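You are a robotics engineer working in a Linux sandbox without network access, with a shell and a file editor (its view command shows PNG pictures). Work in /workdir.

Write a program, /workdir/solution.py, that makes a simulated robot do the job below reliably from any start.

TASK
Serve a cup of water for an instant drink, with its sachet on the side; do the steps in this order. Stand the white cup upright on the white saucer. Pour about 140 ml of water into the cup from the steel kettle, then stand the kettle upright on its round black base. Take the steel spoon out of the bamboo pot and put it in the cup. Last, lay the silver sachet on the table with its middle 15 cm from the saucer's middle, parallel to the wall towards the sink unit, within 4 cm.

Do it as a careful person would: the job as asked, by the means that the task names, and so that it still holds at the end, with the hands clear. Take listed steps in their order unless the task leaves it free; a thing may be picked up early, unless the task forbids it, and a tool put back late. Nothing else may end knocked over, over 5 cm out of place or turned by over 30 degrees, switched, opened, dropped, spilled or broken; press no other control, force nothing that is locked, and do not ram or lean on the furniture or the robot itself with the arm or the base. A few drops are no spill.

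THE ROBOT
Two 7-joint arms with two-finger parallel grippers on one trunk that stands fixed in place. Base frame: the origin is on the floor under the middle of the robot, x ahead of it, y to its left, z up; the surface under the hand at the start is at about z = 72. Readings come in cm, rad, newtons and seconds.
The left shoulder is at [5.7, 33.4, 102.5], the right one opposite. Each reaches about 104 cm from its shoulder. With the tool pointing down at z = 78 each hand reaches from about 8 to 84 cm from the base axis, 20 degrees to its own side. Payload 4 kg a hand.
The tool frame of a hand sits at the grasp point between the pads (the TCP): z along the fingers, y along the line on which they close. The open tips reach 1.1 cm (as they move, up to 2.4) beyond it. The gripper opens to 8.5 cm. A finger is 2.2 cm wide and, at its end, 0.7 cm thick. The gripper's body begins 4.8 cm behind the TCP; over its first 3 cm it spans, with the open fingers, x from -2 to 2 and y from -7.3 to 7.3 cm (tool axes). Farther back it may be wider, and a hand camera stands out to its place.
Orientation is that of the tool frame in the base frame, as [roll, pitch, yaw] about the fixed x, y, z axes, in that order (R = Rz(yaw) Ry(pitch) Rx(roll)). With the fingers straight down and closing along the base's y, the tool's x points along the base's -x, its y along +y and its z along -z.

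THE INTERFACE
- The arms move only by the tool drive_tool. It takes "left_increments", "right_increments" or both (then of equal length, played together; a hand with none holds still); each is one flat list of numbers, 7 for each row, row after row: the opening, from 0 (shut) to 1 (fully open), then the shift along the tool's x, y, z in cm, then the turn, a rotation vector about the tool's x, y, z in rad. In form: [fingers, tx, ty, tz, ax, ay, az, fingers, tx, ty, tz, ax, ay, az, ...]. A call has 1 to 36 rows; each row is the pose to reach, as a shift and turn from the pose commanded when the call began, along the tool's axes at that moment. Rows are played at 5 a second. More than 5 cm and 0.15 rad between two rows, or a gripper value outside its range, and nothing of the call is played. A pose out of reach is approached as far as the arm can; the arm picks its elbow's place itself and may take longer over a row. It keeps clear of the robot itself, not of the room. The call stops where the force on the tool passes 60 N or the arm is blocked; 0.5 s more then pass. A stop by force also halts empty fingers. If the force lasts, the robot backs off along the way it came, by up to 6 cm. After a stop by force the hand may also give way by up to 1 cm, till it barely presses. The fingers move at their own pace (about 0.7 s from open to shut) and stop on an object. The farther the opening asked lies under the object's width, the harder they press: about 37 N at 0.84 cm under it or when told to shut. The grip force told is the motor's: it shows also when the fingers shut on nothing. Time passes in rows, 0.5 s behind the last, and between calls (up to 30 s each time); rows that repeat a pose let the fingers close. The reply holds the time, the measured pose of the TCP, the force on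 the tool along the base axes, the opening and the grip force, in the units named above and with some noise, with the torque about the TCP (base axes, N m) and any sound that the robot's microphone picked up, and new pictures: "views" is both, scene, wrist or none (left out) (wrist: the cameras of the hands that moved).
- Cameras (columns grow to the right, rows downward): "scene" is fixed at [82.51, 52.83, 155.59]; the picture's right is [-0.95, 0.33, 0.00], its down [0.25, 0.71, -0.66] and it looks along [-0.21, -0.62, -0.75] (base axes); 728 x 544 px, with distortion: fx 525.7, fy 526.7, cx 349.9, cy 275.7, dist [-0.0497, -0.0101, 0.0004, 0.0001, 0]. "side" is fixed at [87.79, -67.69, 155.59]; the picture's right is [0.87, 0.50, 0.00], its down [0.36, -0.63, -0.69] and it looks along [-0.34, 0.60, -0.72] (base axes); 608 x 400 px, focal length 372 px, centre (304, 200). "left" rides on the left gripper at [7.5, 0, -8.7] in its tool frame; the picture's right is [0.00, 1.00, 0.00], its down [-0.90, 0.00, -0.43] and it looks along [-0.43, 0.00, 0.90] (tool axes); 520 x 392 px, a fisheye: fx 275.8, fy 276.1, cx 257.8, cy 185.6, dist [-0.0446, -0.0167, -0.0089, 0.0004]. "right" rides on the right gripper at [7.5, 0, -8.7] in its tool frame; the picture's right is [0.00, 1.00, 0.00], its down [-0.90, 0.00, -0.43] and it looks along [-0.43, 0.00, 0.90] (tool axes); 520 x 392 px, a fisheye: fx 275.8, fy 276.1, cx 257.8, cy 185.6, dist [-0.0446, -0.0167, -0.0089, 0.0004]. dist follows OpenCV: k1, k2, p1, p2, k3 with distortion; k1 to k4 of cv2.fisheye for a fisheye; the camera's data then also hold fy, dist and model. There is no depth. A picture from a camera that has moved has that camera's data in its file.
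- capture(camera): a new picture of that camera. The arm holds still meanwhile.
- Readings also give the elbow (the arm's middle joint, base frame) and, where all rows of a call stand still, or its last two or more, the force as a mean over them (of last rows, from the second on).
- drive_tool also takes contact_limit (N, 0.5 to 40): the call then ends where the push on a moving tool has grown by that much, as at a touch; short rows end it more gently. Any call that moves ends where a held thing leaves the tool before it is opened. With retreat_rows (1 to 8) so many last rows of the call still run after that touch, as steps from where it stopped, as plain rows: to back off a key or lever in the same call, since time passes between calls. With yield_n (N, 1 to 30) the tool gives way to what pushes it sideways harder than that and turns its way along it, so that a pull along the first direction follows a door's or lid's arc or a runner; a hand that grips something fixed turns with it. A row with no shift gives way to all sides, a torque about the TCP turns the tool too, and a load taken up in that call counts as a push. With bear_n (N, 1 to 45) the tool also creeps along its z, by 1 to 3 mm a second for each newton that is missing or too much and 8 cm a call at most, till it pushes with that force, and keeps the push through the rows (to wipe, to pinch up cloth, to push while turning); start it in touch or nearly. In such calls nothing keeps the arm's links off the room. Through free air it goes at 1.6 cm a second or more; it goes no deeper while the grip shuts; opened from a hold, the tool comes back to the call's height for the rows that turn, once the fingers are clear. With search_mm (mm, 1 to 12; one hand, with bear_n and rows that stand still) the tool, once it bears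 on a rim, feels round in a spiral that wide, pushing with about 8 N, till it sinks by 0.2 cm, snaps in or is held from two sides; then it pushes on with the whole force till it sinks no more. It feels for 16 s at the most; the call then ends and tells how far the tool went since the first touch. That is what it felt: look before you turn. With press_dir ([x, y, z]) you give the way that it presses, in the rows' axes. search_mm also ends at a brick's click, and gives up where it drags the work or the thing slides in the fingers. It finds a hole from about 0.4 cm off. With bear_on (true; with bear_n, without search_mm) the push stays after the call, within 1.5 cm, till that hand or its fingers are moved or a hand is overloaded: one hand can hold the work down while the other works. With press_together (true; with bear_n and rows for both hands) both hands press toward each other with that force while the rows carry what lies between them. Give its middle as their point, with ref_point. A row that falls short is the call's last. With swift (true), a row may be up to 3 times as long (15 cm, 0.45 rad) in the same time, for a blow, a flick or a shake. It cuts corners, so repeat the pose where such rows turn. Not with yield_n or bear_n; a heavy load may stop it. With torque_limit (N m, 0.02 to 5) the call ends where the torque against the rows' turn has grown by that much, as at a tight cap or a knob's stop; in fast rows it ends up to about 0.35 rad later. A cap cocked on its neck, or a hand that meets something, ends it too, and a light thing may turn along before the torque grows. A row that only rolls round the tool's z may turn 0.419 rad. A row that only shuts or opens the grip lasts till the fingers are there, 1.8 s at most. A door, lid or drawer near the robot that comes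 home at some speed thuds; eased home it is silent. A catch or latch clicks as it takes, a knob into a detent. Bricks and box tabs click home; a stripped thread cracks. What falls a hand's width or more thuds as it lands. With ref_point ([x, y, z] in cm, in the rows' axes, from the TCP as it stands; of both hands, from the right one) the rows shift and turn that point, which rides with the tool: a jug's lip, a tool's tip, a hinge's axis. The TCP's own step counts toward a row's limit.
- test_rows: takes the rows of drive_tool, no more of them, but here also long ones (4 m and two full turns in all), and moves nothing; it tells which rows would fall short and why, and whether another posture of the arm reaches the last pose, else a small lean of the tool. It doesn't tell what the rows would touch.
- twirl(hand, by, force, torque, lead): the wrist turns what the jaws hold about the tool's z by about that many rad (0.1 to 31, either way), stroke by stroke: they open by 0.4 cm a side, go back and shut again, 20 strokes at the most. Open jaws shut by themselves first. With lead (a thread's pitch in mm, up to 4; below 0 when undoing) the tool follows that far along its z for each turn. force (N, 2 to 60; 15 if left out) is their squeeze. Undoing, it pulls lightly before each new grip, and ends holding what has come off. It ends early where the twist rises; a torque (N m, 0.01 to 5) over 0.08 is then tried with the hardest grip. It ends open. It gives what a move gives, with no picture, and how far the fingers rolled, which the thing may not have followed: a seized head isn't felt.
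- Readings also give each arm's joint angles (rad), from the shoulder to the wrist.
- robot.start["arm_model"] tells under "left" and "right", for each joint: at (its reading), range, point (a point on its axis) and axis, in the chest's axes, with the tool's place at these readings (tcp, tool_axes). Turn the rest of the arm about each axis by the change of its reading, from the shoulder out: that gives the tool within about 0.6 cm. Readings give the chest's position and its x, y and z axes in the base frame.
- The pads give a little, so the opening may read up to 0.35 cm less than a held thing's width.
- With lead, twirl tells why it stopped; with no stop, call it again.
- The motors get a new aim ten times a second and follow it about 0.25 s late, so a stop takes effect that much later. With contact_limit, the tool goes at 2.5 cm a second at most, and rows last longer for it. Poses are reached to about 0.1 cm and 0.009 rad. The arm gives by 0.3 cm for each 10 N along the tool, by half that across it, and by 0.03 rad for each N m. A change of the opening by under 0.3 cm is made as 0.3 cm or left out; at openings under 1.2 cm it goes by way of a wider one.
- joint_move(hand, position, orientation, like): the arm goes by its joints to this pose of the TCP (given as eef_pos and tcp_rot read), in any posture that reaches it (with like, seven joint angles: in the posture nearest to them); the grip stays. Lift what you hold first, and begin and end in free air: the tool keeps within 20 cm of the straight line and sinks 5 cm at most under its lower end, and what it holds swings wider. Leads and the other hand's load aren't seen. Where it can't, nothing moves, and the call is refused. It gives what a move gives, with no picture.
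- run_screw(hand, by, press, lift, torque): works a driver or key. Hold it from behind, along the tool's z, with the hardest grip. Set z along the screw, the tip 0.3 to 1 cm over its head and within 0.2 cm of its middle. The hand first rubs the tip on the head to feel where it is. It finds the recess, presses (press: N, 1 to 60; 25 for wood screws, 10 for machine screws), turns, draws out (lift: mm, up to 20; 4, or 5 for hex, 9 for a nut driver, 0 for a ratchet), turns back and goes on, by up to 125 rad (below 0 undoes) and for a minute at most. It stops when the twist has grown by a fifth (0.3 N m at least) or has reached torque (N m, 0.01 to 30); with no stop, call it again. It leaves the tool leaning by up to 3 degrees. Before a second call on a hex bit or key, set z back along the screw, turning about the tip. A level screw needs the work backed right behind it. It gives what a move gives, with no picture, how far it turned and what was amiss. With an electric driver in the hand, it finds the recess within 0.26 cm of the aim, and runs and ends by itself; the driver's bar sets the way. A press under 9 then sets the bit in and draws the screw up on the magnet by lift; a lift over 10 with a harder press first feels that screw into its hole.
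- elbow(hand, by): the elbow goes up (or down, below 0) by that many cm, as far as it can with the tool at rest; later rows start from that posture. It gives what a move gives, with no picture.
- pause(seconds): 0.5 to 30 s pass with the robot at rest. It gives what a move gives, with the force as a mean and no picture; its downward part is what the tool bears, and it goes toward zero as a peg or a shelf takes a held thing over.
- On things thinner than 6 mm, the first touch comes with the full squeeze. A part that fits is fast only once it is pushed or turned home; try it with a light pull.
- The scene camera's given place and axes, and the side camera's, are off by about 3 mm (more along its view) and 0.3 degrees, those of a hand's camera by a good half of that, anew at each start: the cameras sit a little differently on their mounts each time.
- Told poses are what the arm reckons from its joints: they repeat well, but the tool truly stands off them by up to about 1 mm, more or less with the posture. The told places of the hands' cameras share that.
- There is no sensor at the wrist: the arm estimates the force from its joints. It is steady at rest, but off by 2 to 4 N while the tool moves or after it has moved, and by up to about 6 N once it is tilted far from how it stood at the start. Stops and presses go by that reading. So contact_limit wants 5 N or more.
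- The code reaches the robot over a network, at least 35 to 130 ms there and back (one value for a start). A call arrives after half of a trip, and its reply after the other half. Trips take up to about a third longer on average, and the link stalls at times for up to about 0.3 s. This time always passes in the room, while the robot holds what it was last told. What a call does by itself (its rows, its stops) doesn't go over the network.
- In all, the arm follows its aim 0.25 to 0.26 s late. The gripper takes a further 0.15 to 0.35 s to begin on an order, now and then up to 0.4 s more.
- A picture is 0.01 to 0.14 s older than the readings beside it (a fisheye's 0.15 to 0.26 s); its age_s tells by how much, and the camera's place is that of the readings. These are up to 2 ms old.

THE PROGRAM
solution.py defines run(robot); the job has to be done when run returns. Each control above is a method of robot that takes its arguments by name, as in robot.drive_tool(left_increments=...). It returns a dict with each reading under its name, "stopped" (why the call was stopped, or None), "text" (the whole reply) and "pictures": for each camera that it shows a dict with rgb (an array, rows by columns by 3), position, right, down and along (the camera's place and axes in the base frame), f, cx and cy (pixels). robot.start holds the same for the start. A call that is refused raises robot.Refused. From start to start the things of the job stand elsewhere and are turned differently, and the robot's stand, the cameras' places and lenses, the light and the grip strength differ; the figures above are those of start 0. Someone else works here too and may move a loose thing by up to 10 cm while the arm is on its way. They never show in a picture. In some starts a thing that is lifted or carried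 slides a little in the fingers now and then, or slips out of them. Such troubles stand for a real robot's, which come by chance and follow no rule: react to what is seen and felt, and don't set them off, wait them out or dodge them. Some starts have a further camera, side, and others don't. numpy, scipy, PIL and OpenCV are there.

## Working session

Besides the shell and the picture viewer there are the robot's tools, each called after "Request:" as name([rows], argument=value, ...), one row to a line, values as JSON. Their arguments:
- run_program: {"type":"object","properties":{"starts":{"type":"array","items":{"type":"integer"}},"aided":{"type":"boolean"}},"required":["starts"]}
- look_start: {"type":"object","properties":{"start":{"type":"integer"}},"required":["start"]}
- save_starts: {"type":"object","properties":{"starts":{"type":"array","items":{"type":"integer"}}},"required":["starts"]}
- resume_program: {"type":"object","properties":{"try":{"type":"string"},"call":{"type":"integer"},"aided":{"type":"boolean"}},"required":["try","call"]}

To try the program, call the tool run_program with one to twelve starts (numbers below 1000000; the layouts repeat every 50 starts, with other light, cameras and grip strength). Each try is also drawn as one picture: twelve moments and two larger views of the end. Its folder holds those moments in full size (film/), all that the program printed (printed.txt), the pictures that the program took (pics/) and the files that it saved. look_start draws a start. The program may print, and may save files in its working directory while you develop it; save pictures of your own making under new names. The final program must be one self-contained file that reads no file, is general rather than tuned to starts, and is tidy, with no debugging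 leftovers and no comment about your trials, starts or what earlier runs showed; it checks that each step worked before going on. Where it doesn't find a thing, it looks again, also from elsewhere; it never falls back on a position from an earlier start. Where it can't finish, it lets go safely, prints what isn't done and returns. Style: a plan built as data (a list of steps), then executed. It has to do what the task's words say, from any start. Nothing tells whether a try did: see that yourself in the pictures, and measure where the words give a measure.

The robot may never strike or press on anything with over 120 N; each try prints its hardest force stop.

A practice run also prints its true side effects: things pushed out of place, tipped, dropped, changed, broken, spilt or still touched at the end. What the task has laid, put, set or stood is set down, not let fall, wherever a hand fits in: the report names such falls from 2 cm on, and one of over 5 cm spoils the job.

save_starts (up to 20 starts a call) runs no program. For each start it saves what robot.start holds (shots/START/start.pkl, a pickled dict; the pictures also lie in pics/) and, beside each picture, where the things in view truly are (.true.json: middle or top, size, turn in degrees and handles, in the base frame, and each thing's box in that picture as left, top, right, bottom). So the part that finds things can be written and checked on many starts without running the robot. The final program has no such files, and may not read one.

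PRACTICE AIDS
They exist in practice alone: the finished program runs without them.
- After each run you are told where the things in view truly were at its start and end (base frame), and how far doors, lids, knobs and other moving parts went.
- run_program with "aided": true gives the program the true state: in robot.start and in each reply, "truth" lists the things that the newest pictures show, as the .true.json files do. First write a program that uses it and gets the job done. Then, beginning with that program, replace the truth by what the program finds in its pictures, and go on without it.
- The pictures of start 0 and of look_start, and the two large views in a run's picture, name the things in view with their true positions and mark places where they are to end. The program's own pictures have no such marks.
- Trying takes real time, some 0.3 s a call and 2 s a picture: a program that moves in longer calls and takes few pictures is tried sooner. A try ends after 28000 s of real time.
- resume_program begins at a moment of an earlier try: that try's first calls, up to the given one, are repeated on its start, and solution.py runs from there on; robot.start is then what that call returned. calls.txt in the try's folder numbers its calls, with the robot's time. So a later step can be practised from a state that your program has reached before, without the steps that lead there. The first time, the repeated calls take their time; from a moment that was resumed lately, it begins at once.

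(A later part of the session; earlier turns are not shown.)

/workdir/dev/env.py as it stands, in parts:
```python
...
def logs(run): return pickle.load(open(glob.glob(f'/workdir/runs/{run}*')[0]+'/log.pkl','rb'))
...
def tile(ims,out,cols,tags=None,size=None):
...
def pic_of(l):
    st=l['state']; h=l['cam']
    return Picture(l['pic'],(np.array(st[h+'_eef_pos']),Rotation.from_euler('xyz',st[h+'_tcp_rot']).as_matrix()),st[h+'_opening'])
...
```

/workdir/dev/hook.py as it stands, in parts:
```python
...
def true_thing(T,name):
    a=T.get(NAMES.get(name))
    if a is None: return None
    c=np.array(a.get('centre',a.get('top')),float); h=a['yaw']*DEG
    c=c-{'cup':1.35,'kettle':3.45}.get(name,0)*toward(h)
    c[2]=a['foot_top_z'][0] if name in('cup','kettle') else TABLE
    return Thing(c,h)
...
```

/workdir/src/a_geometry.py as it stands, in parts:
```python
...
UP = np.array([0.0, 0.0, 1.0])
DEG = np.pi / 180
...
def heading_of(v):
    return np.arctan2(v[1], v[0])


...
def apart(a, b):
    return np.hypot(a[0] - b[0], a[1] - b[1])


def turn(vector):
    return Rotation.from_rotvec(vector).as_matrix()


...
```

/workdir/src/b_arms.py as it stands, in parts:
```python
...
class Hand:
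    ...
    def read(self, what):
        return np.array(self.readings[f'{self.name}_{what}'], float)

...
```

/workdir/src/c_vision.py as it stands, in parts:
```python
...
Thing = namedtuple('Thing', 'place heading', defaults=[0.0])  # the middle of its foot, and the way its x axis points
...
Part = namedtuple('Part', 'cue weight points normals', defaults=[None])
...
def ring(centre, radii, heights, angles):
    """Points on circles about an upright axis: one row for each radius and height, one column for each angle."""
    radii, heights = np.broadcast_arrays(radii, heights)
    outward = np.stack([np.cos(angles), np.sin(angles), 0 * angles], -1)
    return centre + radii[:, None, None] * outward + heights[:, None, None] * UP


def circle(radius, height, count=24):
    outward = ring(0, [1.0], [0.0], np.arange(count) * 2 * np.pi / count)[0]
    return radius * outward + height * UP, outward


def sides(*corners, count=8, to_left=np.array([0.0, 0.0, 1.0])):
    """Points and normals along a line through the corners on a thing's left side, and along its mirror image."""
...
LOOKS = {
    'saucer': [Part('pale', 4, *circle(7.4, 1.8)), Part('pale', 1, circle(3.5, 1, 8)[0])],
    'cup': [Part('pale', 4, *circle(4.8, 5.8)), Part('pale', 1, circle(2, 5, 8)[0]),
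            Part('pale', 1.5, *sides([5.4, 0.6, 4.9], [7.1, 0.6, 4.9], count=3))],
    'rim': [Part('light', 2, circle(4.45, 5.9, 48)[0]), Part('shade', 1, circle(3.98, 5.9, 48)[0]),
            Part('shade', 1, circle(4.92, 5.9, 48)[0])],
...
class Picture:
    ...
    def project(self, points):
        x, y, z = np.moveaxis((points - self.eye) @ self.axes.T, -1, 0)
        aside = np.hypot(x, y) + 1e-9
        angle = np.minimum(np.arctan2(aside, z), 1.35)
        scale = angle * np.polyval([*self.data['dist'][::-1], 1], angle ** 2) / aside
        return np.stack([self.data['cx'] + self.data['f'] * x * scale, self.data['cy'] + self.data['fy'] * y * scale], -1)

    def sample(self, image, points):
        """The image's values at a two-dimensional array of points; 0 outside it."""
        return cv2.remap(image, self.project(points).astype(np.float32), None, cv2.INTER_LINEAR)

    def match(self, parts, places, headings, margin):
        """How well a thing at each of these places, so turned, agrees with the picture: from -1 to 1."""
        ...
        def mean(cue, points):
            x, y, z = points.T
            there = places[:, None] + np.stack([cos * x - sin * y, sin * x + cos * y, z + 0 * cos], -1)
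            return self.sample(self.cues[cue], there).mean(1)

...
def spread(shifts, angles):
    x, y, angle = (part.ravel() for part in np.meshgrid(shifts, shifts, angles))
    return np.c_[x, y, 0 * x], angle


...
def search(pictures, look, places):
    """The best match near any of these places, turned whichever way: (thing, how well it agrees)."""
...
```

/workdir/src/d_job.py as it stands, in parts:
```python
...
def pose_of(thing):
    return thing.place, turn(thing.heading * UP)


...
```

```bash
cd /workdir && export OMP_NUM_THREADS=1 && cat > dev/wtest.py <<'EOF'
exec(open('/workdir/dev/env.py').read())
def fills(run):
    L=logs(run); a=[i for i,l in enumerate(L) if l['tag']=='pinch'][0]; F=[]
    for l in L[a+1:]:
        if l['state']['right_opening']>3.3: break
        if l['cam']=='left' and 'cup' in l['truth']: F.append(l)
    return F
RUNS=['019_start19','019_start48','020_start48','021_start19','026_start19','026_start48']
if __name__=='__main__':
  ims=[]
  for run in RUNS:
    F=fills(run); print(run,len(F))
    if not F: continue
    t=true_thing(F[0]['truth'],'cup')
    for l in (F[0],F[-1]):
        p=pic_of(l); r,s=search([p],'rim',t.place+spread(np.arange(-2,2.1,0.25),[0])[0]); print('  rim',r.place-t.place,round(float(s),2),'eye',p.eye-t.place, l['truth']['cup']['tilt'])
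        u,v=p.project(t.place+4*UP).astype(int); R=62; K=3
        im=cv2.resize(np.pad(l['pic']['rgb'],((R,R),(R,R),(0,0)))[v:v+2*R,u:u+2*R],None,fx=K,fy=K,interpolation=cv2.INTER_CUBIC)
        im=np.clip(im*1.5,0,255).astype(np.uint8)
        for c,col in ((t.place,(255,0,0)),(r.place,(0,255,0))):
            for q in p.project(c+circle(4.5,6,24)[0]): cv2.circle(im,tuple(((q-[u-R,v-R]+0.5)*K).astype(int)),1,col,-1)
        ims.append(im)
  tile(ims,'/tmp/v.png',4)
EOF
python3 dev/wtest.py
```

```text
Traceback (most recent call last):
  File "/workdir/dev/wtest.py", line 12, in <module>
    F=fills(run); print(run,len(F))
  File "/workdir/dev/wtest.py", line 3, in fills
    L=logs(run); a=[i for i,l in enumerate(L) if l['tag']=='pinch'][0]; F=[]
                   ~~~~~~~~~~~~~~~~~~~~~~~~~~~~~~~~~~~~~~~~~~~~~~~~^^^
IndexError: list index out of range
```

View /tmp/v.png

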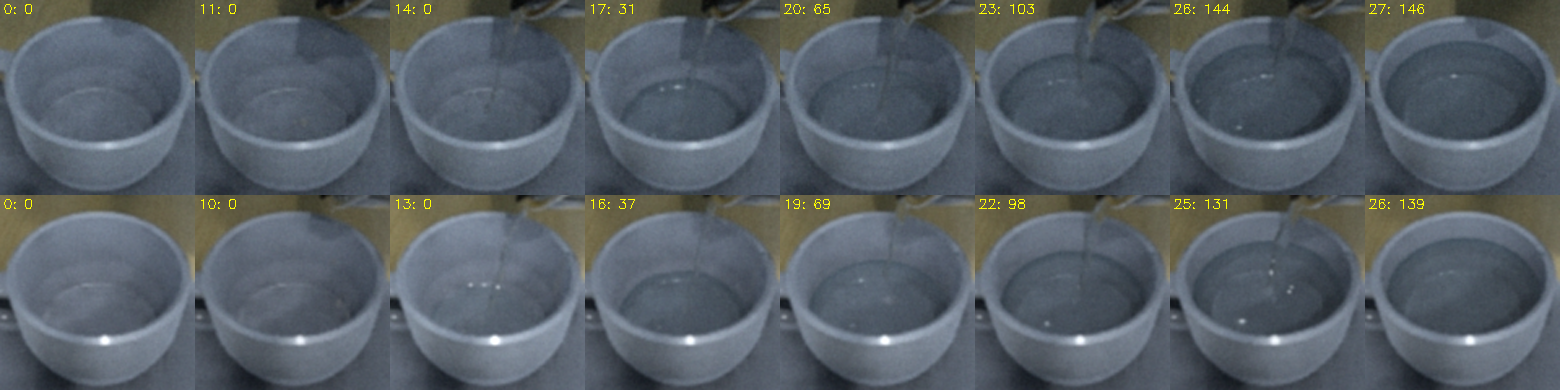

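```bash
cd /workdir && export OMP_NUM_THREADS=1 && python3 - <<'EOF'
s=open('dev/wtest.py').read()
a=s.index('def fills'); b=s.index('RUNS=')
s=s[:a]+'''def fills(run):
    return [l for l in logs(run) if l['cam']=='left' and 1.5<l['state']['right_opening']<3.6 and 'cup' in l['truth']]
'''+s[b:]
open('dev/wtest.py','w').write(s)
EOF
python3 dev/wtest.py
```

```text
019_start19 17
  rim [ 0.6 -0.4  0. ] 0.47 eye [-4.18 15.51 22.08] 3
  rim [ 0.93 -0.5   0.  ] 0.48 eye [-4.18 15.51 22.08] 0
019_start48 17
  rim [0.12 0.   0.  ] 0.24 eye [-0.04 15.99 21.92] 3
  rim [ 0.14 -0.05  0.  ] 0.32 eye [-0.04 15.99 21.92] 3
020_start48 26
  rim [0.15 0.   0.  ] 0.27 eye [ 0.05 15.97 22.11] 4
  rim [0.15 0.02 0.  ] 0.3 eye [ 0.05 15.98 22.11] 3
021_start19 24
  rim [ 0.65 -0.57  0.  ] 0.45 eye [-4.12 15.47 22.1 ] 3
  rim [ 0.68 -0.64  0.  ] 0.52 eye [-4.12 15.47 22.1 ] 3
026_start19 28
  rim [ 0.32 -0.11  0.  ] 0.6 eye [-2.34 15.89 21.98] 0
  rim [ 0.38 -0.13  0.  ] 0.65 eye [-2.34 15.89 21.98] 0
026_start48 27
  rim [ 0.32 -0.25  0.  ] 0.55 eye [-2.65 15.65 22.04] 0
  rim [ 0.32 -0.25  0.  ] 0.62 eye [-2.65 15.65 22.04] 0
```

View /tmp/v.png

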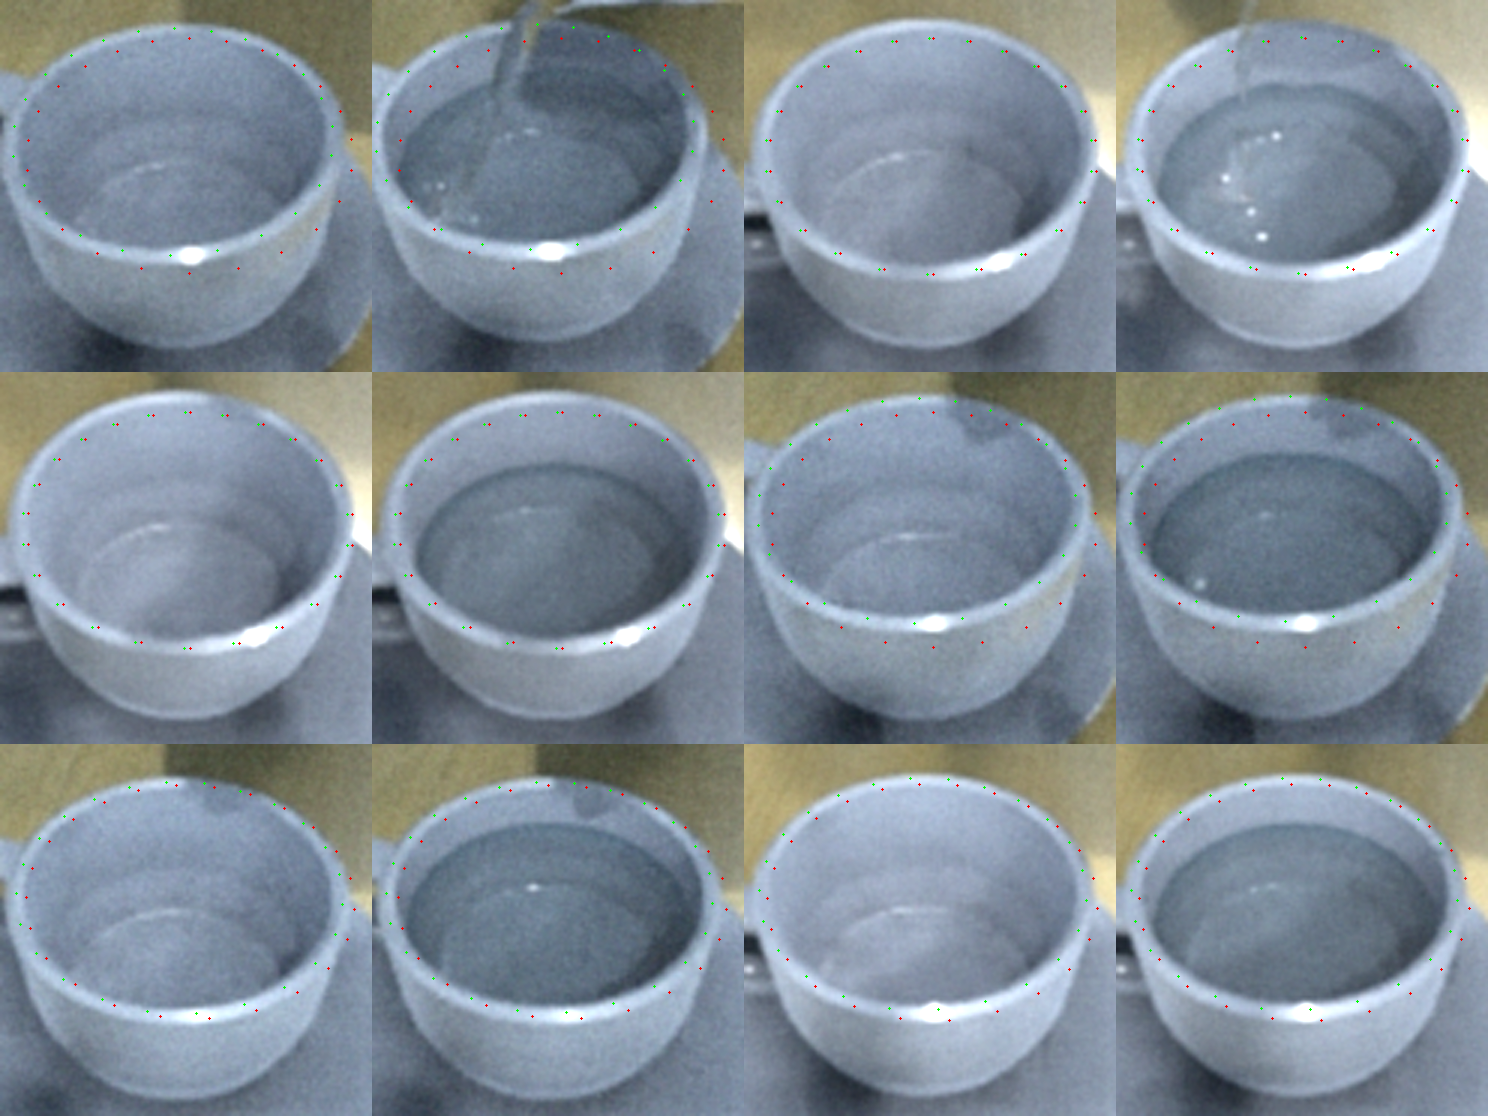

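```bash
cd /workdir && export OMP_NUM_THREADS=1 && cat > /tmp/w2.py <<'EOF'
exec(open('/workdir/dev/wtest.py').read().split("if __name__")[0])
CUP_INSIDE = np.array([[0.45,2.7],[1.2, 3.0], [1.5, 3.25], [2.0, 3.5], [3.0, 3.85], [4.5, 4.12], [6.0, 4.25]])
def prof(picture,cup):
    heights = np.arange(0.45, 5.75, 0.05)
    radii = np.interp(heights, *CUP_INSIDE.T)
    wall = ring(cup, radii, heights, heading_of(cup - picture.eye) + np.linspace(-1.1, 1.1, 60))
    edge = np.r_[-np.ones(6), 0, np.ones(6)][:, None] / 6
    colour=np.log(picture.sample(picture.rgb, wall) + 5).reshape(len(heights), -1, 5, 3).mean(2)
    st=cv2.filter2D(colour, -1, edge, borderType=cv2.BORDER_REPLICATE)
    a=np.clip(st@[1,-.5,-.5],-0.02,0.07).mean(1); b=np.clip(st@[1,0,0],-0.05,0.2).mean(1)
    return heights,np.cumsum(np.pi*radii**2)*0.05,a,b
for run in RUNS:
    F=fills(run); t=true_thing(F[0]['truth'],'cup'); p=pic_of(F[0]); r,s=search([p],'rim',t.place+spread(np.arange(-2,2.1,0.25),[0])[0])
    out=[]
    for l in F:
        h,v,a,b=prof(pic_of(l),r.place); ok=(h>1.4)&(h<5.4)
        sc=np.minimum(a/0.03,b/0.1)*ok; i=np.argmax((a/0.03+b/0.1)*(sc>0.8*sc.max()))
        out.append('%.0f(%.1f/%.1f)'%(v[i],a[i]/0.03,b[i]/0.1))
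    print(run,' '.join(out))
EOF
python3 /tmp/w2.py
```

```text
019_start19 48(0.1/0.3) 100(0.1/0.2) 40(0.1/0.3) 160(0.1/0.3) 134(0.1/0.3) 139(0.1/0.2) 44(0.1/0.4) 46(0.2/0.4) 38(0.0/0.3) 155(0.1/0.0) 60(0.0/0.1) 42(0.2/0.5) 48(1.2/1.3) 68(1.1/0.8) 100(0.9/0.5) 147(0.8/1.1) 171(1.2/1.3)
019_start48 38(0.2/0.2) 134(0.1/0.3) 70(0.1/0.4) 179(0.2/0.4) 179(0.1/0.3) 37(0.1/0.1) 150(0.1/0.3) 37(0.1/0.2) 37(0.1/0.2) 70(0.1/0.5) 38(0.1/0.2) 33(0.5/0.5) 75(1.1/1.3) 107(0.8/0.5) 142(1.3/1.6) 152(1.2/1.6) 165(1.4/1.8)
020_start48 38(0.2/0.2) 174(0.1/0.3) 35(0.1/0.1) 38(0.1/0.2) 38(0.1/0.1) 75(0.1/0.4) 70(0.1/0.4) 38(0.1/0.1) 38(0.2/0.2) 38(0.1/0.2) 38(0.2/0.2) 40(0.1/0.1) 70(0.1/0.4) 38(0.2/0.2) 38(0.2/0.3) 64(1.1/1.2) 72(1.5/1.7) 81(1.2/1.6) 93(1.3/1.4) 109(1.2/1.0) 124(1.3/1.1) 132(1.4/1.5) 137(1.5/1.6) 142(1.6/1.7) 150(1.3/1.6) 150(1.6/1.9)
021_start19 105(0.3/0.4) 129(0.1/0.3) 112(0.2/0.4) 38(0.1/0.3) 98(0.3/0.3) 38(0.1/0.4) 37(0.0/0.2) 152(0.1/0.1) 35(0.0/0.2) 46(0.0/0.3) 38(0.1/0.4) 1(-0.1/-0.0) 174(0.0/0.0) 38(0.2/0.4) 35(0.0/0.3) 30(1.1/1.0) 44(1.5/1.8) 56(1.4/1.5) 70(1.6/1.2) 90(1.3/1.0) 100(1.3/1.3) 117(1.4/1.5) 132(1.6/1.5) 144(2.2/2.0)
026_start19 155(0.1/0.4) 50(0.1/0.5) 112(0.2/0.4) 132(0.1/0.4) 109(0.2/0.3) 127(0.0/0.3) 56(0.1/0.3) 105(0.0/0.1) 46(0.1/0.5) 46(0.2/0.5) 56(0.1/0.3) 48(0.1/0.3) 117(0.2/0.1) 124(0.1/0.2) 60(0.1/0.2) 40(1.0/1.1) 42(1.8/1.8) 50(1.5/1.9) 66(1.9/1.9) 72(1.7/1.4) 84(1.2/0.9) 105(1.4/1.5) 114(1.4/1.4) 127(1.3/1.6) 139(1.4/1.6) 150(1.4/1.7) 165(1.4/1.6) 174(2.2/2.0)
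026_start48 112(0.1/0.3) 46(0.1/0.5) 142(0.1/0.3) 48(0.1/0.4) 54(0.1/0.4) 132(0.0/0.4) 107(0.1/0.3) 112(0.1/0.3) 44(0.1/0.4) 46(0.1/0.5) 134(0.1/0.3) 54(0.1/0.4) 54(0.1/0.3) 38(0.1/0.2) 42(1.4/1.7) 54(1.6/1.9) 58(1.4/1.8) 64(1.5/1.7) 75(1.2/1.2) 88(1.7/1.4) 95(1.5/1.4) 102(1.6/1.7) 117(1.8/1.9) 129(1.6/1.9) 142(1.7/2.0) 152(1.6/1.8) 165(2.1/2.0)
```

```bash
cd /workdir && export OMP_NUM_THREADS=1 && cat > /tmp/h1.py <<'EOF'
exec(open('/workdir/dev/env.py').read())
ims=[]
BAR=np.array([[7.5,0,19.7],[10,0,19.7],[12.2,0,18.5],[13.5,0,16.3],[13.9,0,13],[13.75,0,10],[13.25,0,8],[12.35,0,6.1],[11,0,4.5],[9,0,3.6]])
for run in ('026_start19','026_start48'):
    for l in logs(run):
        if l['tag']=='beside':
            p=pic_of(l); k=Thing(*l['things']['kettle']); im=l['pic']['rgb'].copy()
            for q in p.project(k.place+BAR@pose_of(k)[1].T): cv2.circle(im,tuple(q.astype(int)),2,(255,0,0),-1)
            ims+= [im,(p.cues['black']+1)*127]
tile(ims,'/tmp/v.png',4,size=(390,294))
EOF
python3 /tmp/h1.py
```

```text
(no output)
```

View /tmp/v.png

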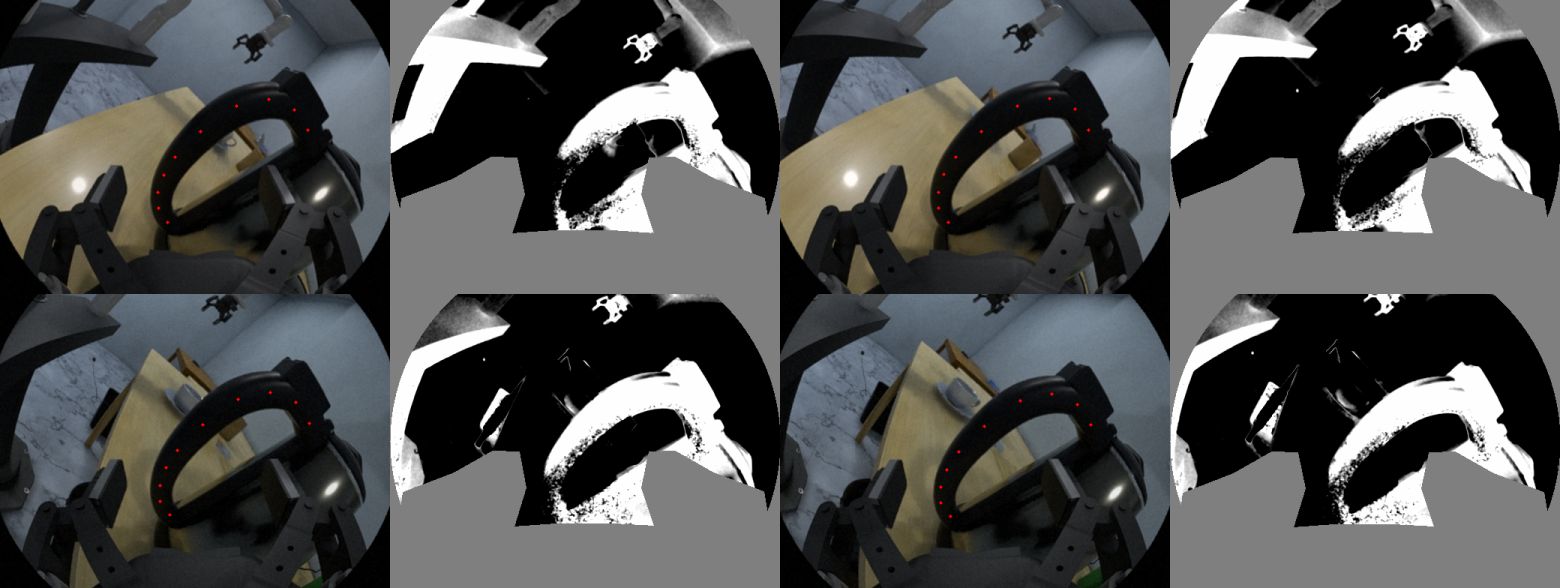

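```bash
cd /workdir && export OMP_NUM_THREADS=1 && cat > /tmp/h2.py <<'EOF'
exec(open('/workdir/dev/env.py').read())
pts,nrm=sides([11.6,0,19.0],[13.3,0,16.8],[13.9,0,13],[13.7,0,9.8],[12.6,0,6.5],count=8,to_left=np.array([0,1.,0]))
pts,nrm=pts[:8],nrm[:8]
parts=[Part('dark',2,np.vstack([pts-0.6*nrm,pts+0.6*nrm])),Part('bare',1,np.vstack([pts-2.3*nrm,pts+2.3*nrm]))]
for run in sys.argv[1:]:
    for l in logs(run):
        if l['tag'] in('beside','inside'):
            p=pic_of(l); k=Thing(*l['things']['kettle']); R=pose_of(k)[1]
            print(run,l['tag'],'%.2f'%p.match(parts,k.place[None],np.array([k.heading]),0)[0],end=' | ')
            for d in (0.5,1,2,3,5,8):
                sh=circle(d,0,16)[0]@R.T; s=p.match(parts,k.place+sh,np.full(16,k.heading),0); print('%g: %.2f..%.2f'%(d,s.min(),s.max()),end=' ')
            print()
EOF
python3 /tmp/h2.py 026_start19 026_start48
```

```text
026_start19 beside 0.99 | 0.5: 0.76..1.00 1: 0.10..1.00 2: -0.42..1.00 3: -0.68..1.00 5: -0.62..1.00 8: -0.54..0.87 
026_start19 beside 1.00 | 0.5: 0.81..1.00 1: 0.20..1.00 2: -0.37..1.00 3: -0.65..1.00 5: -0.62..1.00 8: -0.48..0.85 
026_start48 beside 1.00 | 0.5: 0.97..1.00 1: 0.32..1.00 2: -0.45..1.00 3: -0.68..1.00 5: -0.57..0.93 8: -0.45..0.72 
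026_start48 beside 1.00 | 0.5: 0.67..1.00 1: 0.19..1.00 2: -0.37..1.00 3: -0.71..1.00 5: -0.61..1.00 8: -0.58..0.96 
```

```bash
cd /workdir && export OMP_NUM_THREADS=1 && cat > /tmp/h2.py <<'EOF'
exec(open('/workdir/dev/env.py').read())
Y=np.array([0,1.,0])
o=sides([12.6,0,20.6],[14.4,0,17.6],[15.3,0,13],[15.1,0,9.6],[13.9,0,6],count=8,to_left=-Y)
i=sides([11.3,0,6.5],[12.4,0,10],[12.5,0,13],[12,0,16],[10.5,0,17.9],[8.6,0,17.9],[8.1,0,16],[8.8,0,9],count=14,to_left=-Y)
print(o[1][:8:3],i[1][:14:3])
parts=[Part('dark',1,o[0][:8],o[1][:8]),Part('dark',2,i[0][:14],i[1][:14])]
ims=[]
for run in sys.argv[1:]:
    for l in logs(run):
        if l['tag'] in('beside','inside'):
            p=pic_of(l); k=Thing(*l['things']['kettle']); R=pose_of(k)[1]
            for m in (0.45,0.7):
              print(run,l['tag'],'%.2f'%p.match(parts,k.place[None],np.array([k.heading]),m)[0],end=' | ')
              for d in (0.5,1,2,3,5,8):
                sh=circle(d,0,16)[0]@R.T; s=p.match(parts,k.place+sh,np.full(16,k.heading),m); print('%g: %.2f..%.2f'%(d,s.min(),s.max()),end=' ')
              print()
            im=np.clip(l['pic']['rgb']*2.,0,255).astype(np.uint8)
            for q in p.project(k.place+np.vstack([o[0][:8],i[0][:14]])@R.T): cv2.circle(im,tuple(q.astype(int)),2,(255,0,0),-1)
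            ims.append(im)
tile(ims[::2],'/tmp/v.png',2)
EOF
python3 /tmp/h2.py 026_start19 026_start48
```

```text
[[ 0.86 -0.    0.51]
 [ 0.98 -0.    0.19]
 [ 0.95  0.   -0.32]] [[-0.95  0.    0.3 ]
 [-1.    0.    0.03]
 [-0.78  0.   -0.62]
 [ 0.    0.   -1.  ]
 [ 1.   -0.    0.1 ]]
026_start19 beside 0.64 | 0.5: 0.24..0.73 1: 0.07..0.76 2: -0.16..0.73 3: -0.45..0.65 5: -0.41..0.42 8: -0.24..0.23 
026_start19 beside 0.84 | 0.5: 0.59..0.88 1: 0.13..0.85 2: -0.29..0.79 3: -0.56..0.75 5: -0.46..0.58 8: -0.30..0.40 
026_start19 beside 0.72 | 0.5: 0.32..0.77 1: 0.03..0.76 2: -0.07..0.69 3: -0.38..0.58 5: -0.45..0.42 8: -0.24..0.36 
026_start19 beside 0.87 | 0.5: 0.64..0.91 1: 0.11..0.88 2: -0.28..0.81 3: -0.49..0.74 5: -0.49..0.50 8: -0.31..0.50 
026_start48 beside 0.69 | 0.5: 0.24..0.71 1: 0.07..0.67 2: -0.11..0.61 3: -0.43..0.48 5: -0.45..0.35 8: -0.20..0.28 
026_start48 beside 0.83 | 0.5: 0.60..0.90 1: 0.22..0.91 2: -0.25..0.82 3: -0.56..0.63 5: -0.48..0.42 8: -0.22..0.36 
026_start48 beside 0.63 | 0.5: 0.19..0.73 1: 0.02..0.72 2: -0.18..0.73 3: -0.50..0.72 5: -0.27..0.44 8: -0.15..0.25 
026_start48 beside 0.84 | 0.5: 0.44..0.90 1: 0.09..0.91 2: -0.28..0.80 3: -0.56..0.79 5: -0.45..0.69 8: -0.36..0.42 
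```

View /tmp/v.png

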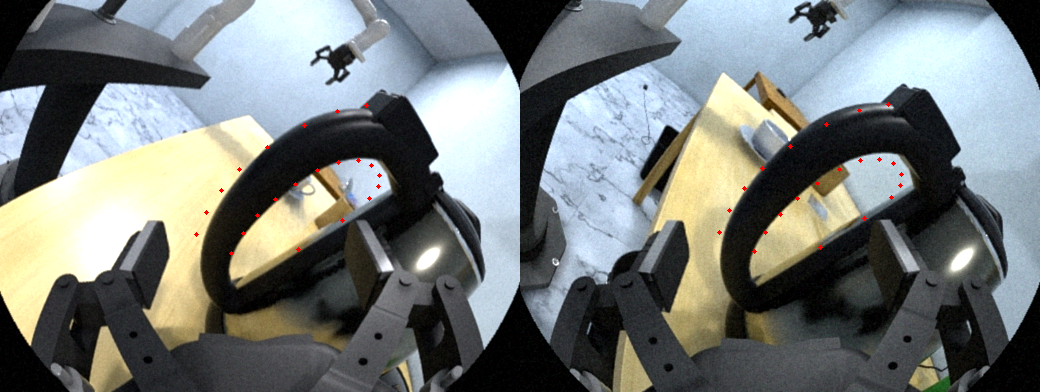

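```bash
cd /workdir && for r in 027_start19 027_start48 026_start48; do echo == $r; cat runs/$r/printed.txt | cut -c1-220; done; grep -n "left the tool" runs/027_start19/trace.txt runs/027_start48/trace.txt | cut -c1-330
```

```text
== 027_start19
  rim#9 True [0.54 0.14 0.  ]
  rim#12 True [0.34 0.26 0.  ]
  lost in round 0 at [70.17 19.24 95.08]
Trouble while trying to put the spoon in the cup: left hand: stopped in row 5 (left hand): the held thing left the tool; the commanded pose is now the measured one.
  see#15 stirring spoon off inf sc 0.25 err -1.0 0
  see#16 stirring spoon off inf sc 0.25 err -1.0 0
  held 4 rounds g3.64/36 [ 4.2 -0.2  5.5]
Trouble while trying to put the spoon in the cup: left hand: stopped in row 10 (left hand): the held thing left the tool; the commanded pose is now the measured one.
  held 4 rounds g0.00/32 [21.7 -9.1  7.4]
  see#21 stirring spoon off inf sc 0.25 err -1.0 0
  see#22 stirring spoon off inf sc 0.25 err -1.0 0
  see#24 leaning spoon off inf sc 0.25 err 12.4 33
  see#25 leaning spoon off inf sc 0.20 err 15.5 85
  held 4 rounds g1.16/42 [ 2.8 -0.1  2.2]
  see#35 stirring spoon off 1.7 sc 0.98 err -1.0 0
== 027_start48
  see#11 saucer off 0.0 sc 0.63 err 0.3 0
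  lost in round 0 at [70.18 24.03 94.71]
Trouble while trying to put the spoon in the cup: left hand: stopped in row 5 (left hand): the held thing left the tool; the commanded pose is now the measured one.
  see#15 stirring spoon off inf sc 0.12 err -1.0 0
  see#16 stirring spoon off inf sc 0.26 err -1.0 0
  lost in round 3 at [57.45 43.12 90.47]
Trouble while trying to put the spoon in the cup: left hand: stopped in row 30 (left hand): the held thing left the tool; the commanded pose is now the measured one.
  see#19 stirring spoon off inf sc 0.11 err -1.0 0
  see#20 stirring spoon off inf sc 0.23 err -1.0 0
  see#22 leaning spoon off inf sc 0.11 err 20.6 21
  see#23 leaning spoon off inf sc 0.25 err 16.4 4
  see#31 spoon off 1.0 sc 0.94 err 1.4 0
  lost in round 1 at [69.74 36.34 88.46]
Trouble while trying to put the spoon in the cup: left hand: stopped in row 2 (left hand): the held thing left the tool; the commanded pose is now the measured one.
  see#32 stirring spoon off inf sc 0.11 err -1.0 0
  see#33 stirring spoon off inf sc 0.26 err -1.0 0
  see#35 leaning spoon off inf sc 0.19 err 11.7 86
  see#36 leaning spoon off inf sc 0.09 err 15.6 50
  held 4 rounds g1.12/21 [2.4 0.  2.6]
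6.4:6.49/1.2 6.3:6.29/1.2 6.2:6.19/1.5 6.1:6.19/2.1 6.0:6.15/2.3 5.9:6.94/0.1 5.7:5.92/4.7 5.4:5.71/8.7 5.0:5.44/16.7 4.0:5.37/21.3 0.0:5.41/19.3 
== 026_start48
  see#14 saucer off 0.0 sc 0.62 err 0.3 0
  pinch r-0 t-0.1 y-0 sp [-0.  -0.  -0.4] g2.6/20
  water 139 74 81 98 113 120 131 139
  rim#55 True [0.15 0.37 0.  ]
Trouble while trying to put the spoon in the cup: left hand: stopped in row 9 (left hand): the held thing left the tool; the commanded pose is now the measured one.
  see#58 stirring spoon off inf sc 0.23 err -1.0 0
  see#59 stirring spoon off inf sc 0.19 err -1.0 0
  see#61 leaning spoon off inf sc 0.14 err 21.8 62
  see#62 leaning spoon off inf sc 0.11 err 19.9 61
  see#70 spoon off 0.9 sc 0.81 err 1.4 0
runs/027_start19/trace.txt:66:100.3 5 l drive p[70.17, 19.24, 95.08] F[3.2, 1.6, -0.2] M[-0.08, -0.14, -0.54] g0.16/2  | stopped in row 5 (left hand): the held thing left the tool; the commanded pose is now the measured one
runs/027_start19/trace.txt:99:195.3 5 l drive p[66.15, 26.54, 95.36] F[1.9, 2.1, 0.2] M[-0.14, -0.13, -0.33] g0.40/1  | heard: thud | stopped in row 10 (left hand): the held thing left the tool; the commanded pose is now the measured one
runs/027_start48/trace.txt:66:96.8 5 l drive p[70.18, 24.03, 94.71] F[-1.6, 0.8, 4.2] M[-0.27, 0.6, 0.42] g0.00/18  | stopped in row 5 (left hand): the held thing left the tool; the commanded pose is now the measured one
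runs/027_start48/trace.txt:94:179.4 5 l drive p[57.45, 43.12, 90.47] F[-2.3, -0.6, 4.3] M[0.11, 0.45, 0.37] g0.00/12  | heard: thud | stopped in row 30 (left hand): the held thing left the tool; the commanded pose is now the measured one
runs/027_start48/trace.txt:151:269.3 5 l drive p[69.74, 36.34, 88.46] F[-0.5, -1.9, 1.3] M[0.32, -0.02, 0.14] g0.00/17  | stopped in row 2 (left hand): the held thing left the tool; the commanded pose is now the measured one
runs/027_start48/trace.txt:235:432.4 crush r drive p[87.7, -8.24, 74.18] F[-1.1, -2.8, -0.1] M[0.68, -0.34, 0.39] g6.29/2  | stopped in row 1 (right hand): the held thing left the tool; the commanded pose is now the measured one
runs/027_start48/trace.txt:247:448.1 crush r drive p[87.64, -8.25, 74.13] F[0.8, -2.4, 0.4] M[0.45, -0.02, 0.54] g6.12/8  | stopped in row 1 (right hand): the held thing left the tool; the commanded pose is now the measured one
```

```bash
cd /workdir && for r in 027_start19:60,100 027_start48:60,152; do echo == $r; sed -n ${r#*:}p runs/${r%:*}/trace.txt | grep -E "drive" | sed -E 's/ M\[[^]]*\]//' | cut -c1-140; done
```

```text
== 027_start19:60,100
94.2 5 l drive p[65.26, 23.21, 88.65] F[2.7, 2.2, 0.4] g8.52/0 
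95.2 5 l drive p[68.1, 20.99, 86.71] F[1.0, 1.4, -2.4] g6.53/0 
97.0 5 l drive p[70.17, 19.33, 85.3] F[0.3, 1.4, 0.7] g6.53/0 
98.9 5 l drive p[70.15, 19.34, 85.31] F[0.2, 1.3, 0.7] g3.83/41 
100.3 5 l drive p[70.17, 19.24, 95.08] F[3.2, 1.6, -0.2] g0.16/2  | stopped in row 5 (left hand): the held thing left the tool; the commande
101.5 5 l drive p[70.18, 19.24, 95.1] F[3.1, 1.8, -0.4] g2.20/0 
103.7 5 l drive p[65.38, 23.18, 102.37] F[1.1, 1.6, -1.3] g2.20/0 
104.5 5 r drive p[42.89, -49.12, 103.72] F[-1.7, 0.5, -0.4] g8.52/0 
111.2 5 l drive p[58.22, 21.77, 97.99] F[1.1, 0.9, 0.9] g8.52/0 
112.0 5 l drive p[58.34, 21.84, 98.01] F[0.1, 0.0, 0.2] g8.52/0 
113.4 5 l drive p[58.28, 26.14, 95.64] F[1.7, 0.8, 0.9] g8.52/0 
114.2 5 l drive p[58.27, 26.18, 95.56] F[1.9, 0.7, 0.7] g8.52/0 
116.2 5 l drive p[72.78, 19.38, 95.69] F[1.5, 0.0, 0.2] g8.52/0 
117.0 5 l drive p[72.8, 19.39, 95.68] F[1.4, -0.2, 0.6] g8.52/0 
118.3 5 l drive p[72.95, 19.16, 101.56] F[2.2, 0.3, -1.7] g8.52/0 
119.1 5 l drive p[72.93, 19.17, 101.45] F[2.2, 0.5, -1.7] g8.52/0 
131.1 5 l drive p[67.01, 25.54, 86.72] F[2.3, 2.8, 0.5] g8.52/0 
132.6 5 l drive p[69.5, 22.48, 85.84] F[1.2, 1.9, 0.1] g6.53/0 
134.4 5 l drive p[71.33, 20.18, 85.03] F[1.8, 2.0, -0.3] g6.53/0 
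136.6 5 l drive p[71.33, 20.22, 85.1] F[1.7, 1.8, -0.1] g3.80/42 
144.4 5 l drive p[51.31, 44.7, 90.29] F[1.0, 1.3, -0.1] g3.80/42 
151.3 5 l drive p[71.29, 20.15, 97.11] F[1.4, 2.1, 0.5] g3.80/42 
158.3 5 l drive p[51.28, 44.66, 90.24] F[1.9, 1.7, -0.9] g3.80/42 
165.1 5 l drive p[71.32, 20.18, 97.09] F[3.2, 1.8, 1.1] g3.80/41 
172.1 5 l drive p[51.29, 44.73, 90.23] F[1.8, 1.9, 0.0] g3.72/39 
179.0 5 l drive p[71.29, 20.17, 97.12] F[2.5, 1.6, 0.3] g3.72/38 
186.0 5 l drive p[51.22, 44.68, 90.23] F[1.9, -0.1, -0.4] g3.68/36 
192.8 5 l drive p[71.36, 20.2, 97.1] F[3.1, 2.9, -0.5] g3.64/36 
195.3 5 l drive p[66.15, 26.54, 95.36] F[1.9, 2.1, 0.2] g0.40/1  | heard: thud | stopped in row 10 (left hand): the held thing left the tool
197.7 5 l drive p[71.29, 20.23, 96.36] F[3.2, 2.4, -0.1] g0.00/33 
== 027_start48:60,152
90.1 5 l drive p[64.87, 28.36, 86.66] F[-0.7, 1.7, 4.0] g8.53/0 
91.6 5 l drive p[67.92, 25.97, 85.64] F[-0.7, 1.7, 5.3] g6.53/0 
93.4 5 l drive p[70.21, 24.12, 84.98] F[-2.0, 1.9, 2.9] g6.53/0 
95.3 5 l drive p[70.19, 24.13, 84.98] F[-2.1, 2.1, 2.7] g3.81/20 
96.8 5 l drive p[70.18, 24.03, 94.71] F[-1.6, 0.8, 4.2] g0.00/18  | stopped in row 5 (left hand): the held thing left the tool; the commande
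98.2 5 l drive p[70.2, 24.05, 94.7] F[-1.5, 3.7, 4.6] g2.01/0 
100.4 5 l drive p[64.85, 28.35, 100.34] F[-1.1, 1.2, 3.3] g2.01/0 
101.2 5 r drive p[42.89, -49.09, 103.74] F[0.0, -0.4, -0.3] g8.53/0 
107.2 5 l drive p[53.78, 12.64, 98.05] F[-0.5, 0.1, 0.6] g8.53/0 
108.0 5 l drive p[53.79, 12.65, 98.03] F[-0.5, -0.2, 0.3] g8.53/0 
109.4 5 l drive p[55.96, 16.4, 95.57] F[-2.3, -1.2, 2.4] g8.53/0 
110.2 5 l drive p[55.96, 16.4, 95.57] F[-2.0, -1.7, 1.7] g8.53/0 
113.0 5 l drive p[72.87, 24.04, 95.73] F[-0.4, -1.1, 1.7] g8.53/0 
113.9 5 l drive p[72.87, 24.08, 95.7] F[0.1, -0.2, 2.0] g8.53/0 
115.1 5 l drive p[72.89, 23.93, 101.63] F[-0.3, -0.8, 4.2] g8.53/0 
115.9 5 l drive p[72.88, 24.03, 101.53] F[-1.8, -1.4, 3.2] g8.53/0 
123.6 5 l drive p[65.59, 27.99, 88.72] F[-2.2, 1.2, 3.5] g8.53/0 
125.8 5 l drive p[65.53, 27.98, 88.61] F[-2.9, -0.5, 4.7] g8.53/0 
126.8 5 l drive p[68.32, 25.67, 86.78] F[-1.3, 1.2, 3.9] g6.53/0 
128.6 5 l drive p[70.33, 23.95, 85.34] F[-1.7, 1.0, 3.2] g6.53/0 
130.5 5 l drive p[70.31, 23.97, 85.34] F[-1.8, 0.9, 3.3] g3.81/21 
138.3 5 l drive p[56.16, 44.96, 89.88] F[-2.2, -0.3, 2.5] g3.81/21 
145.2 5 l drive p[70.31, 23.97, 97.36] F[0.9, 2.1, 3.4] g3.81/21 
152.3 5 l drive p[56.19, 44.98, 89.84] F[-1.8, -1.2, 1.9] g3.71/18 
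159.1 5 l drive p[70.28, 23.97, 97.37] F[-1.1, -0.8, 4.4] g3.71/18 
166.1 5 l drive p[56.15, 44.88, 89.83] F[-2.3, -1.3, 2.8] g3.71/18 
172.9 5 l drive p[70.35, 24.02, 97.37] F[-1.8, -0.2, 3.5] g3.71/18 
179.4 5 l drive p[57.45, 43.12, 90.47] F[-2.3, -0.6, 4.3] g0.00/12  | heard: thud | stopped in row 30 (left hand): the held thing left the t
180.6 5 l drive p[57.44, 43.11, 90.5] F[-2.5, -0.9, 4.2] g2.01/0 
182.9 5 l drive p[53.44, 47.0, 98.69] F[-2.7, 1.4, 2.4] g2.01/0 
183.7 5 r drive p[42.89, -49.09, 103.74] F[0.4, -1.0, -0.8] g8.53/0 
186.6 5 l drive p[51.46, 13.28, 98.07] F[-0.9, -2.6, 0.7] g8.53/0 
187.4 5 l drive p[51.44, 13.28, 98.08] F[-1.2, -2.0, 1.4] g8.53/0 
189.0 5 l drive p[51.43, 17.68, 95.66] F[-2.2, -0.3, 1.5] g8.53/0 
189.8 5 l drive p[51.45, 17.66, 95.66] F[-2.1, -0.6, 1.6] g8.53/0 
192.1 5 l drive p[72.84, 24.02, 95.76] F[-1.9, -0.1, 3.2] g8.53/0 
192.9 5 l drive p[72.84, 24.03, 95.77] F[0.5, -0.9, 2.3] g8.53/0 
194.1 5 l drive p[72.83, 24.03, 101.56] F[0.6, 1.0, 4.0] g8.53/0 
194.9 5 l drive p[72.83, 24.04, 101.57] F[0.5, 1.1, 4.0] g8.53/0 
197.1 5 l drive p[70.71, 27.75, 99.13] F[-1.0, 0.0, 1.7] g8.53/0 
198.7 5 l drive p[70.75, 27.8, 99.14] F[-1.8, -2.7, 2.2] g8.53/0 
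201.5 5 l drive p[51.38, 13.31, 87.46] F[-1.5, -0.3, 0.8] g8.53/0 
202.3 5 l drive p[51.42, 13.3, 87.46] F[-1.0, -0.5, 0.0] g8.53/0 
212.7 5 l drive p[45.68, 11.97, 114.08] F[0.5, 0.7, 1.5] g8.53/0 
214.5 5 l drive p[49.74, 12.04, 118.03] F[-0.4, -0.2, 1.4] g8.53/0 
215.3 5 l drive p[49.72, 12.01, 118.06] F[0.2, -0.1, 1.5] g8.53/0 
226.5 5 r drive p[45.61, -11.96, 114.08] F[0.1, -2.4, -0.4] g8.53/0 
228.3 5 r drive p[49.72, -11.97, 118.0] F[-1.1, -2.4, -1.8] g8.53/0 
229.1 5 r drive p[49.7, -11.98, 118.04] F[-1.8, -1.9, -2.2] g8.53/0 
239.9 5 l drive p[67.8, 41.55, 86.93] F[-0.6, -1.4, 2.8] g8.53/0 
240.7 5 l drive p[67.79, 41.55, 86.94] F[-0.6, -1.2, 2.7] g8.53/0 
243.6 5 l drive p[69.79, 36.36, 86.26] F[0.2, -0.5, 1.8] g8.53/0 
245.2 5 l drive p[69.79, 36.36, 86.25] F[-0.9, 0.2, 1.9] g8.53/0 
246.2 5 l drive p[69.88, 36.33, 81.31] F[0.1, 1.1, 0.4] g8.53/0 
248.0 5 l drive p[69.78, 36.33, 76.27] F[0.9, -1.6, 1.5] g2.58/0 
249.0 5 l drive p[69.81, 36.36, 75.01] F[0.7, -0.8, 0.7] g2.58/0 
251.2 5 l drive p[69.87, 36.38, 74.37] F[-0.3, -0.4, 2.3] g2.58/0  | stopped in row 8 (left hand): the force on the tool changed by as much 
252.7 5 l drive p[69.83, 36.36, 74.41] F[0.2, -0.3, 1.4] g1.16/21 
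260.5 5 l drive p[55.27, 14.8, 91.12] F[2.5, 1.3, 0.1] g1.16/22 
261.5 5 l drive p[54.26, 13.32, 91.3] F[2.0, 2.0, 2.5] g1.16/21 
268.5 5 l drive p[69.81, 36.33, 88.28] F[-0.8, 0.8, 2.1] g1.16/21 
269.3 5 l drive p[69.74, 36.34, 88.46] F[-0.5, -1.9, 1.3] g0.00/17  | stopped in row 2 (left hand): the held thing left the tool; the comman
270.5 5 l drive p[69.72, 36.33, 88.47] F[-1.2, -1.2, 2.7] g2.01/0 
```

```bash
cd /workdir && export OMP_NUM_THREADS=1 && cat > /tmp/r1.py <<'EOF'
exec(open('/workdir/dev/wtest.py').read().split("if __name__")[0])
base=LOOKS['rim']
for t in (0,2,3):
    LOOKS['r%d'%t]=[p._replace(points=(p.points-5.9*UP)@turn([0,t*DEG,0]).T+5.9*UP) for p in base]
P=[]
for run in RUNS:
    F=fills(run); P+=[(run,F[0]),(run,F[-1])]
for run in ('026_start19','026_start48','027_start19','027_start48','027_start0'):
    P+=[(run+' top',l) for l in logs(run) if l['tag']=='rim' and l['state']['right_opening']>4 and 'cup' in l['truth']]
for run,l in P:
    t=true_thing(l['truth'],'cup'); p=pic_of(l); o=[]
    for k in ('r0','r2','r3'):
        t0=time.time(); r,s=search([p],k,t.place+spread(np.arange(-4,4.1,0.25),[0])[0]); o.append('%s %.2f'%((r.place-t.place)[:2],s))
    G=t.place+spread(np.arange(-10,10.1,0.25),[0])[0]; G=G[np.linalg.norm(G-t.place,axis=1)>4]
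    r,s=search([p],'r2',G)
    print(run,l['truth']['cup']['tilt'],' | '.join(o),'null %.2f %.1f'%(s,apart(r.place,t.place)))
EOF
python3 /tmp/r1.py
```

```text
019_start19 3 [ 0.61 -0.43] 0.49 | [ 0.63 -0.4 ] 0.58 | [ 0.68 -0.37] 0.58 null 0.18 4.3
019_start19 0 [ 0.42 -0.07] 0.60 | [ 0.43 -0.07] 0.61 | [ 0.43 -0.07] 0.59 null 0.19 4.6
019_start48 3 [0.12 0.  ] 0.24 | [ 0.18 -0.25] 0.29 | [ 0.18 -0.32] 0.38 null 0.17 5.5
019_start48 3 [ 0.15 -0.06] 0.32 | [ 0.22 -0.21] 0.36 | [ 0.25 -0.25] 0.39 null 0.17 5.6
020_start48 4 [0.17 0.  ] 0.27 | [0.18 0.07] 0.28 | [ 0.2 -0.3] 0.32 null 0.15 5.5
020_start48 3 [0.16 0.01] 0.30 | [ 0.22 -0.25] 0.33 | [ 0.25 -0.32] 0.40 null 0.15 5.2
021_start19 3 [ 0.61 -0.59] 0.45 | [ 0.66 -0.57] 0.51 | [ 0.68 -0.57] 0.50 null 0.18 4.2
021_start19 3 [ 0.62 -0.5 ] 0.58 | [ 0.68 -0.5 ] 0.61 | [ 0.68 -0.5 ] 0.61 null 0.17 4.3
026_start19 0 [ 0.34 -0.08] 0.60 | [ 0.32 -0.07] 0.65 | [ 0.32 -0.07] 0.65 null 0.17 5.1
026_start19 0 [ 0.38 -0.13] 0.66 | [ 0.33 -0.07] 0.70 | [ 0.32 -0.07] 0.69 null 0.17 5.1
026_start48 0 [ 0.32 -0.25] 0.55 | [ 0.29 -0.18] 0.60 | [ 0.25 -0.18] 0.59 null 0.19 4.8
026_start48 0 [ 0.32 -0.25] 0.63 | [ 0.32 -0.21] 0.66 | [ 0.25 -0.23] 0.64 null 0.20 4.8
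026_start19 top 0 [-4.29 -0.01] 0.34 | [-4.25 -0.03] 0.37 | [-4.2  -0.09] 0.36 null 0.37 4.3
026_start19 top 0 [-1.34 -2.1 ] 0.05 | [-1.42 -2.03] 0.05 | [-1.06 -2.09] 0.05 null 0.06 12.4
026_start19 top 0 [0.45 0.15] 0.31 | [0.43 0.18] 0.36 | [ 0.25 -0.28] 0.37 null 0.09 9.1
026_start19 top 0 [0.37 0.  ] 0.39 | [0.32 0.  ] 0.39 | [0.25 0.  ] 0.39 null 0.16 3.9
026_start19 top 0 [0.3 0. ] 0.60 | [0.28 0.04] 0.62 | [0.23 0.02] 0.63 null 0.09 7.7
026_start48 top 0 [ 0.   -0.11] 0.54 | [ 0.01 -0.16] 0.54 | [ 0.07 -0.18] 0.54 null 0.11 9.0
026_start48 top 0 [ 0.12 -0.12] 0.54 | [ 0.15 -0.18] 0.54 | [ 0.18 -0.18] 0.54 null 0.15 8.8
026_start48 top 0 [0.12 0.37] 0.64 | [0.13 0.43] 0.65 | [0.13 0.43] 0.65 null 0.10 7.2
026_start48 top 0 [0.21 0.07] 0.34 | [0.18 0.05] 0.35 | [0.18 0.  ] 0.36 null 0.15 8.7
027_start19 top 0 [0.57 0.18] 0.33 | [0.57 0.13] 0.34 | [0.55 0.14] 0.34 null 0.11 5.3
027_start19 top 0 [0.32 0.25] 0.54 | [0.32 0.25] 0.56 | [0.32 0.25] 0.56 null 0.12 8.9
027_start19 top 0 [0.25 0.2 ] 0.60 | [0.25 0.25] 0.59 | [0.25 0.25] 0.60 null 0.13 9.0
027_start48 top 0 [-0.07 -0.11] 0.54 | [-0.07 -0.13] 0.54 | [-0.01 -0.17] 0.54 null 0.10 9.0
027_start48 top 0 [ 0.18 -0.16] 0.54 | [ 0.18 -0.18] 0.54 | [ 0.18 -0.18] 0.54 null 0.12 8.0
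027_start48 top 0 [ 0.23 -0.07] 0.56 | [ 0.21 -0.04] 0.57 | [0.25 0.  ] 0.57 null 0.10 8.0
027_start48 top 0 [0.32 0.  ] 0.33 | [ 0.3  -0.03] 0.34 | [ 0.29 -0.06] 0.34 null 0.11 7.8
027_start0 top 0 [0.12 0.  ] 0.45 | [0.07 0.  ] 0.45 | [ 0.14 -0.07] 0.46 null 0.08 8.9
027_start0 top 0 [0.25 0.  ] 0.21 | [0.25 0.  ] 0.23 | [0.25 0.03] 0.23 null 0.23 10.0
027_start0 top 0 [0.07 0.  ] 0.42 | [0.07 0.  ] 0.43 | [0.03 0.  ] 0.43 null 0.23 10.0
```

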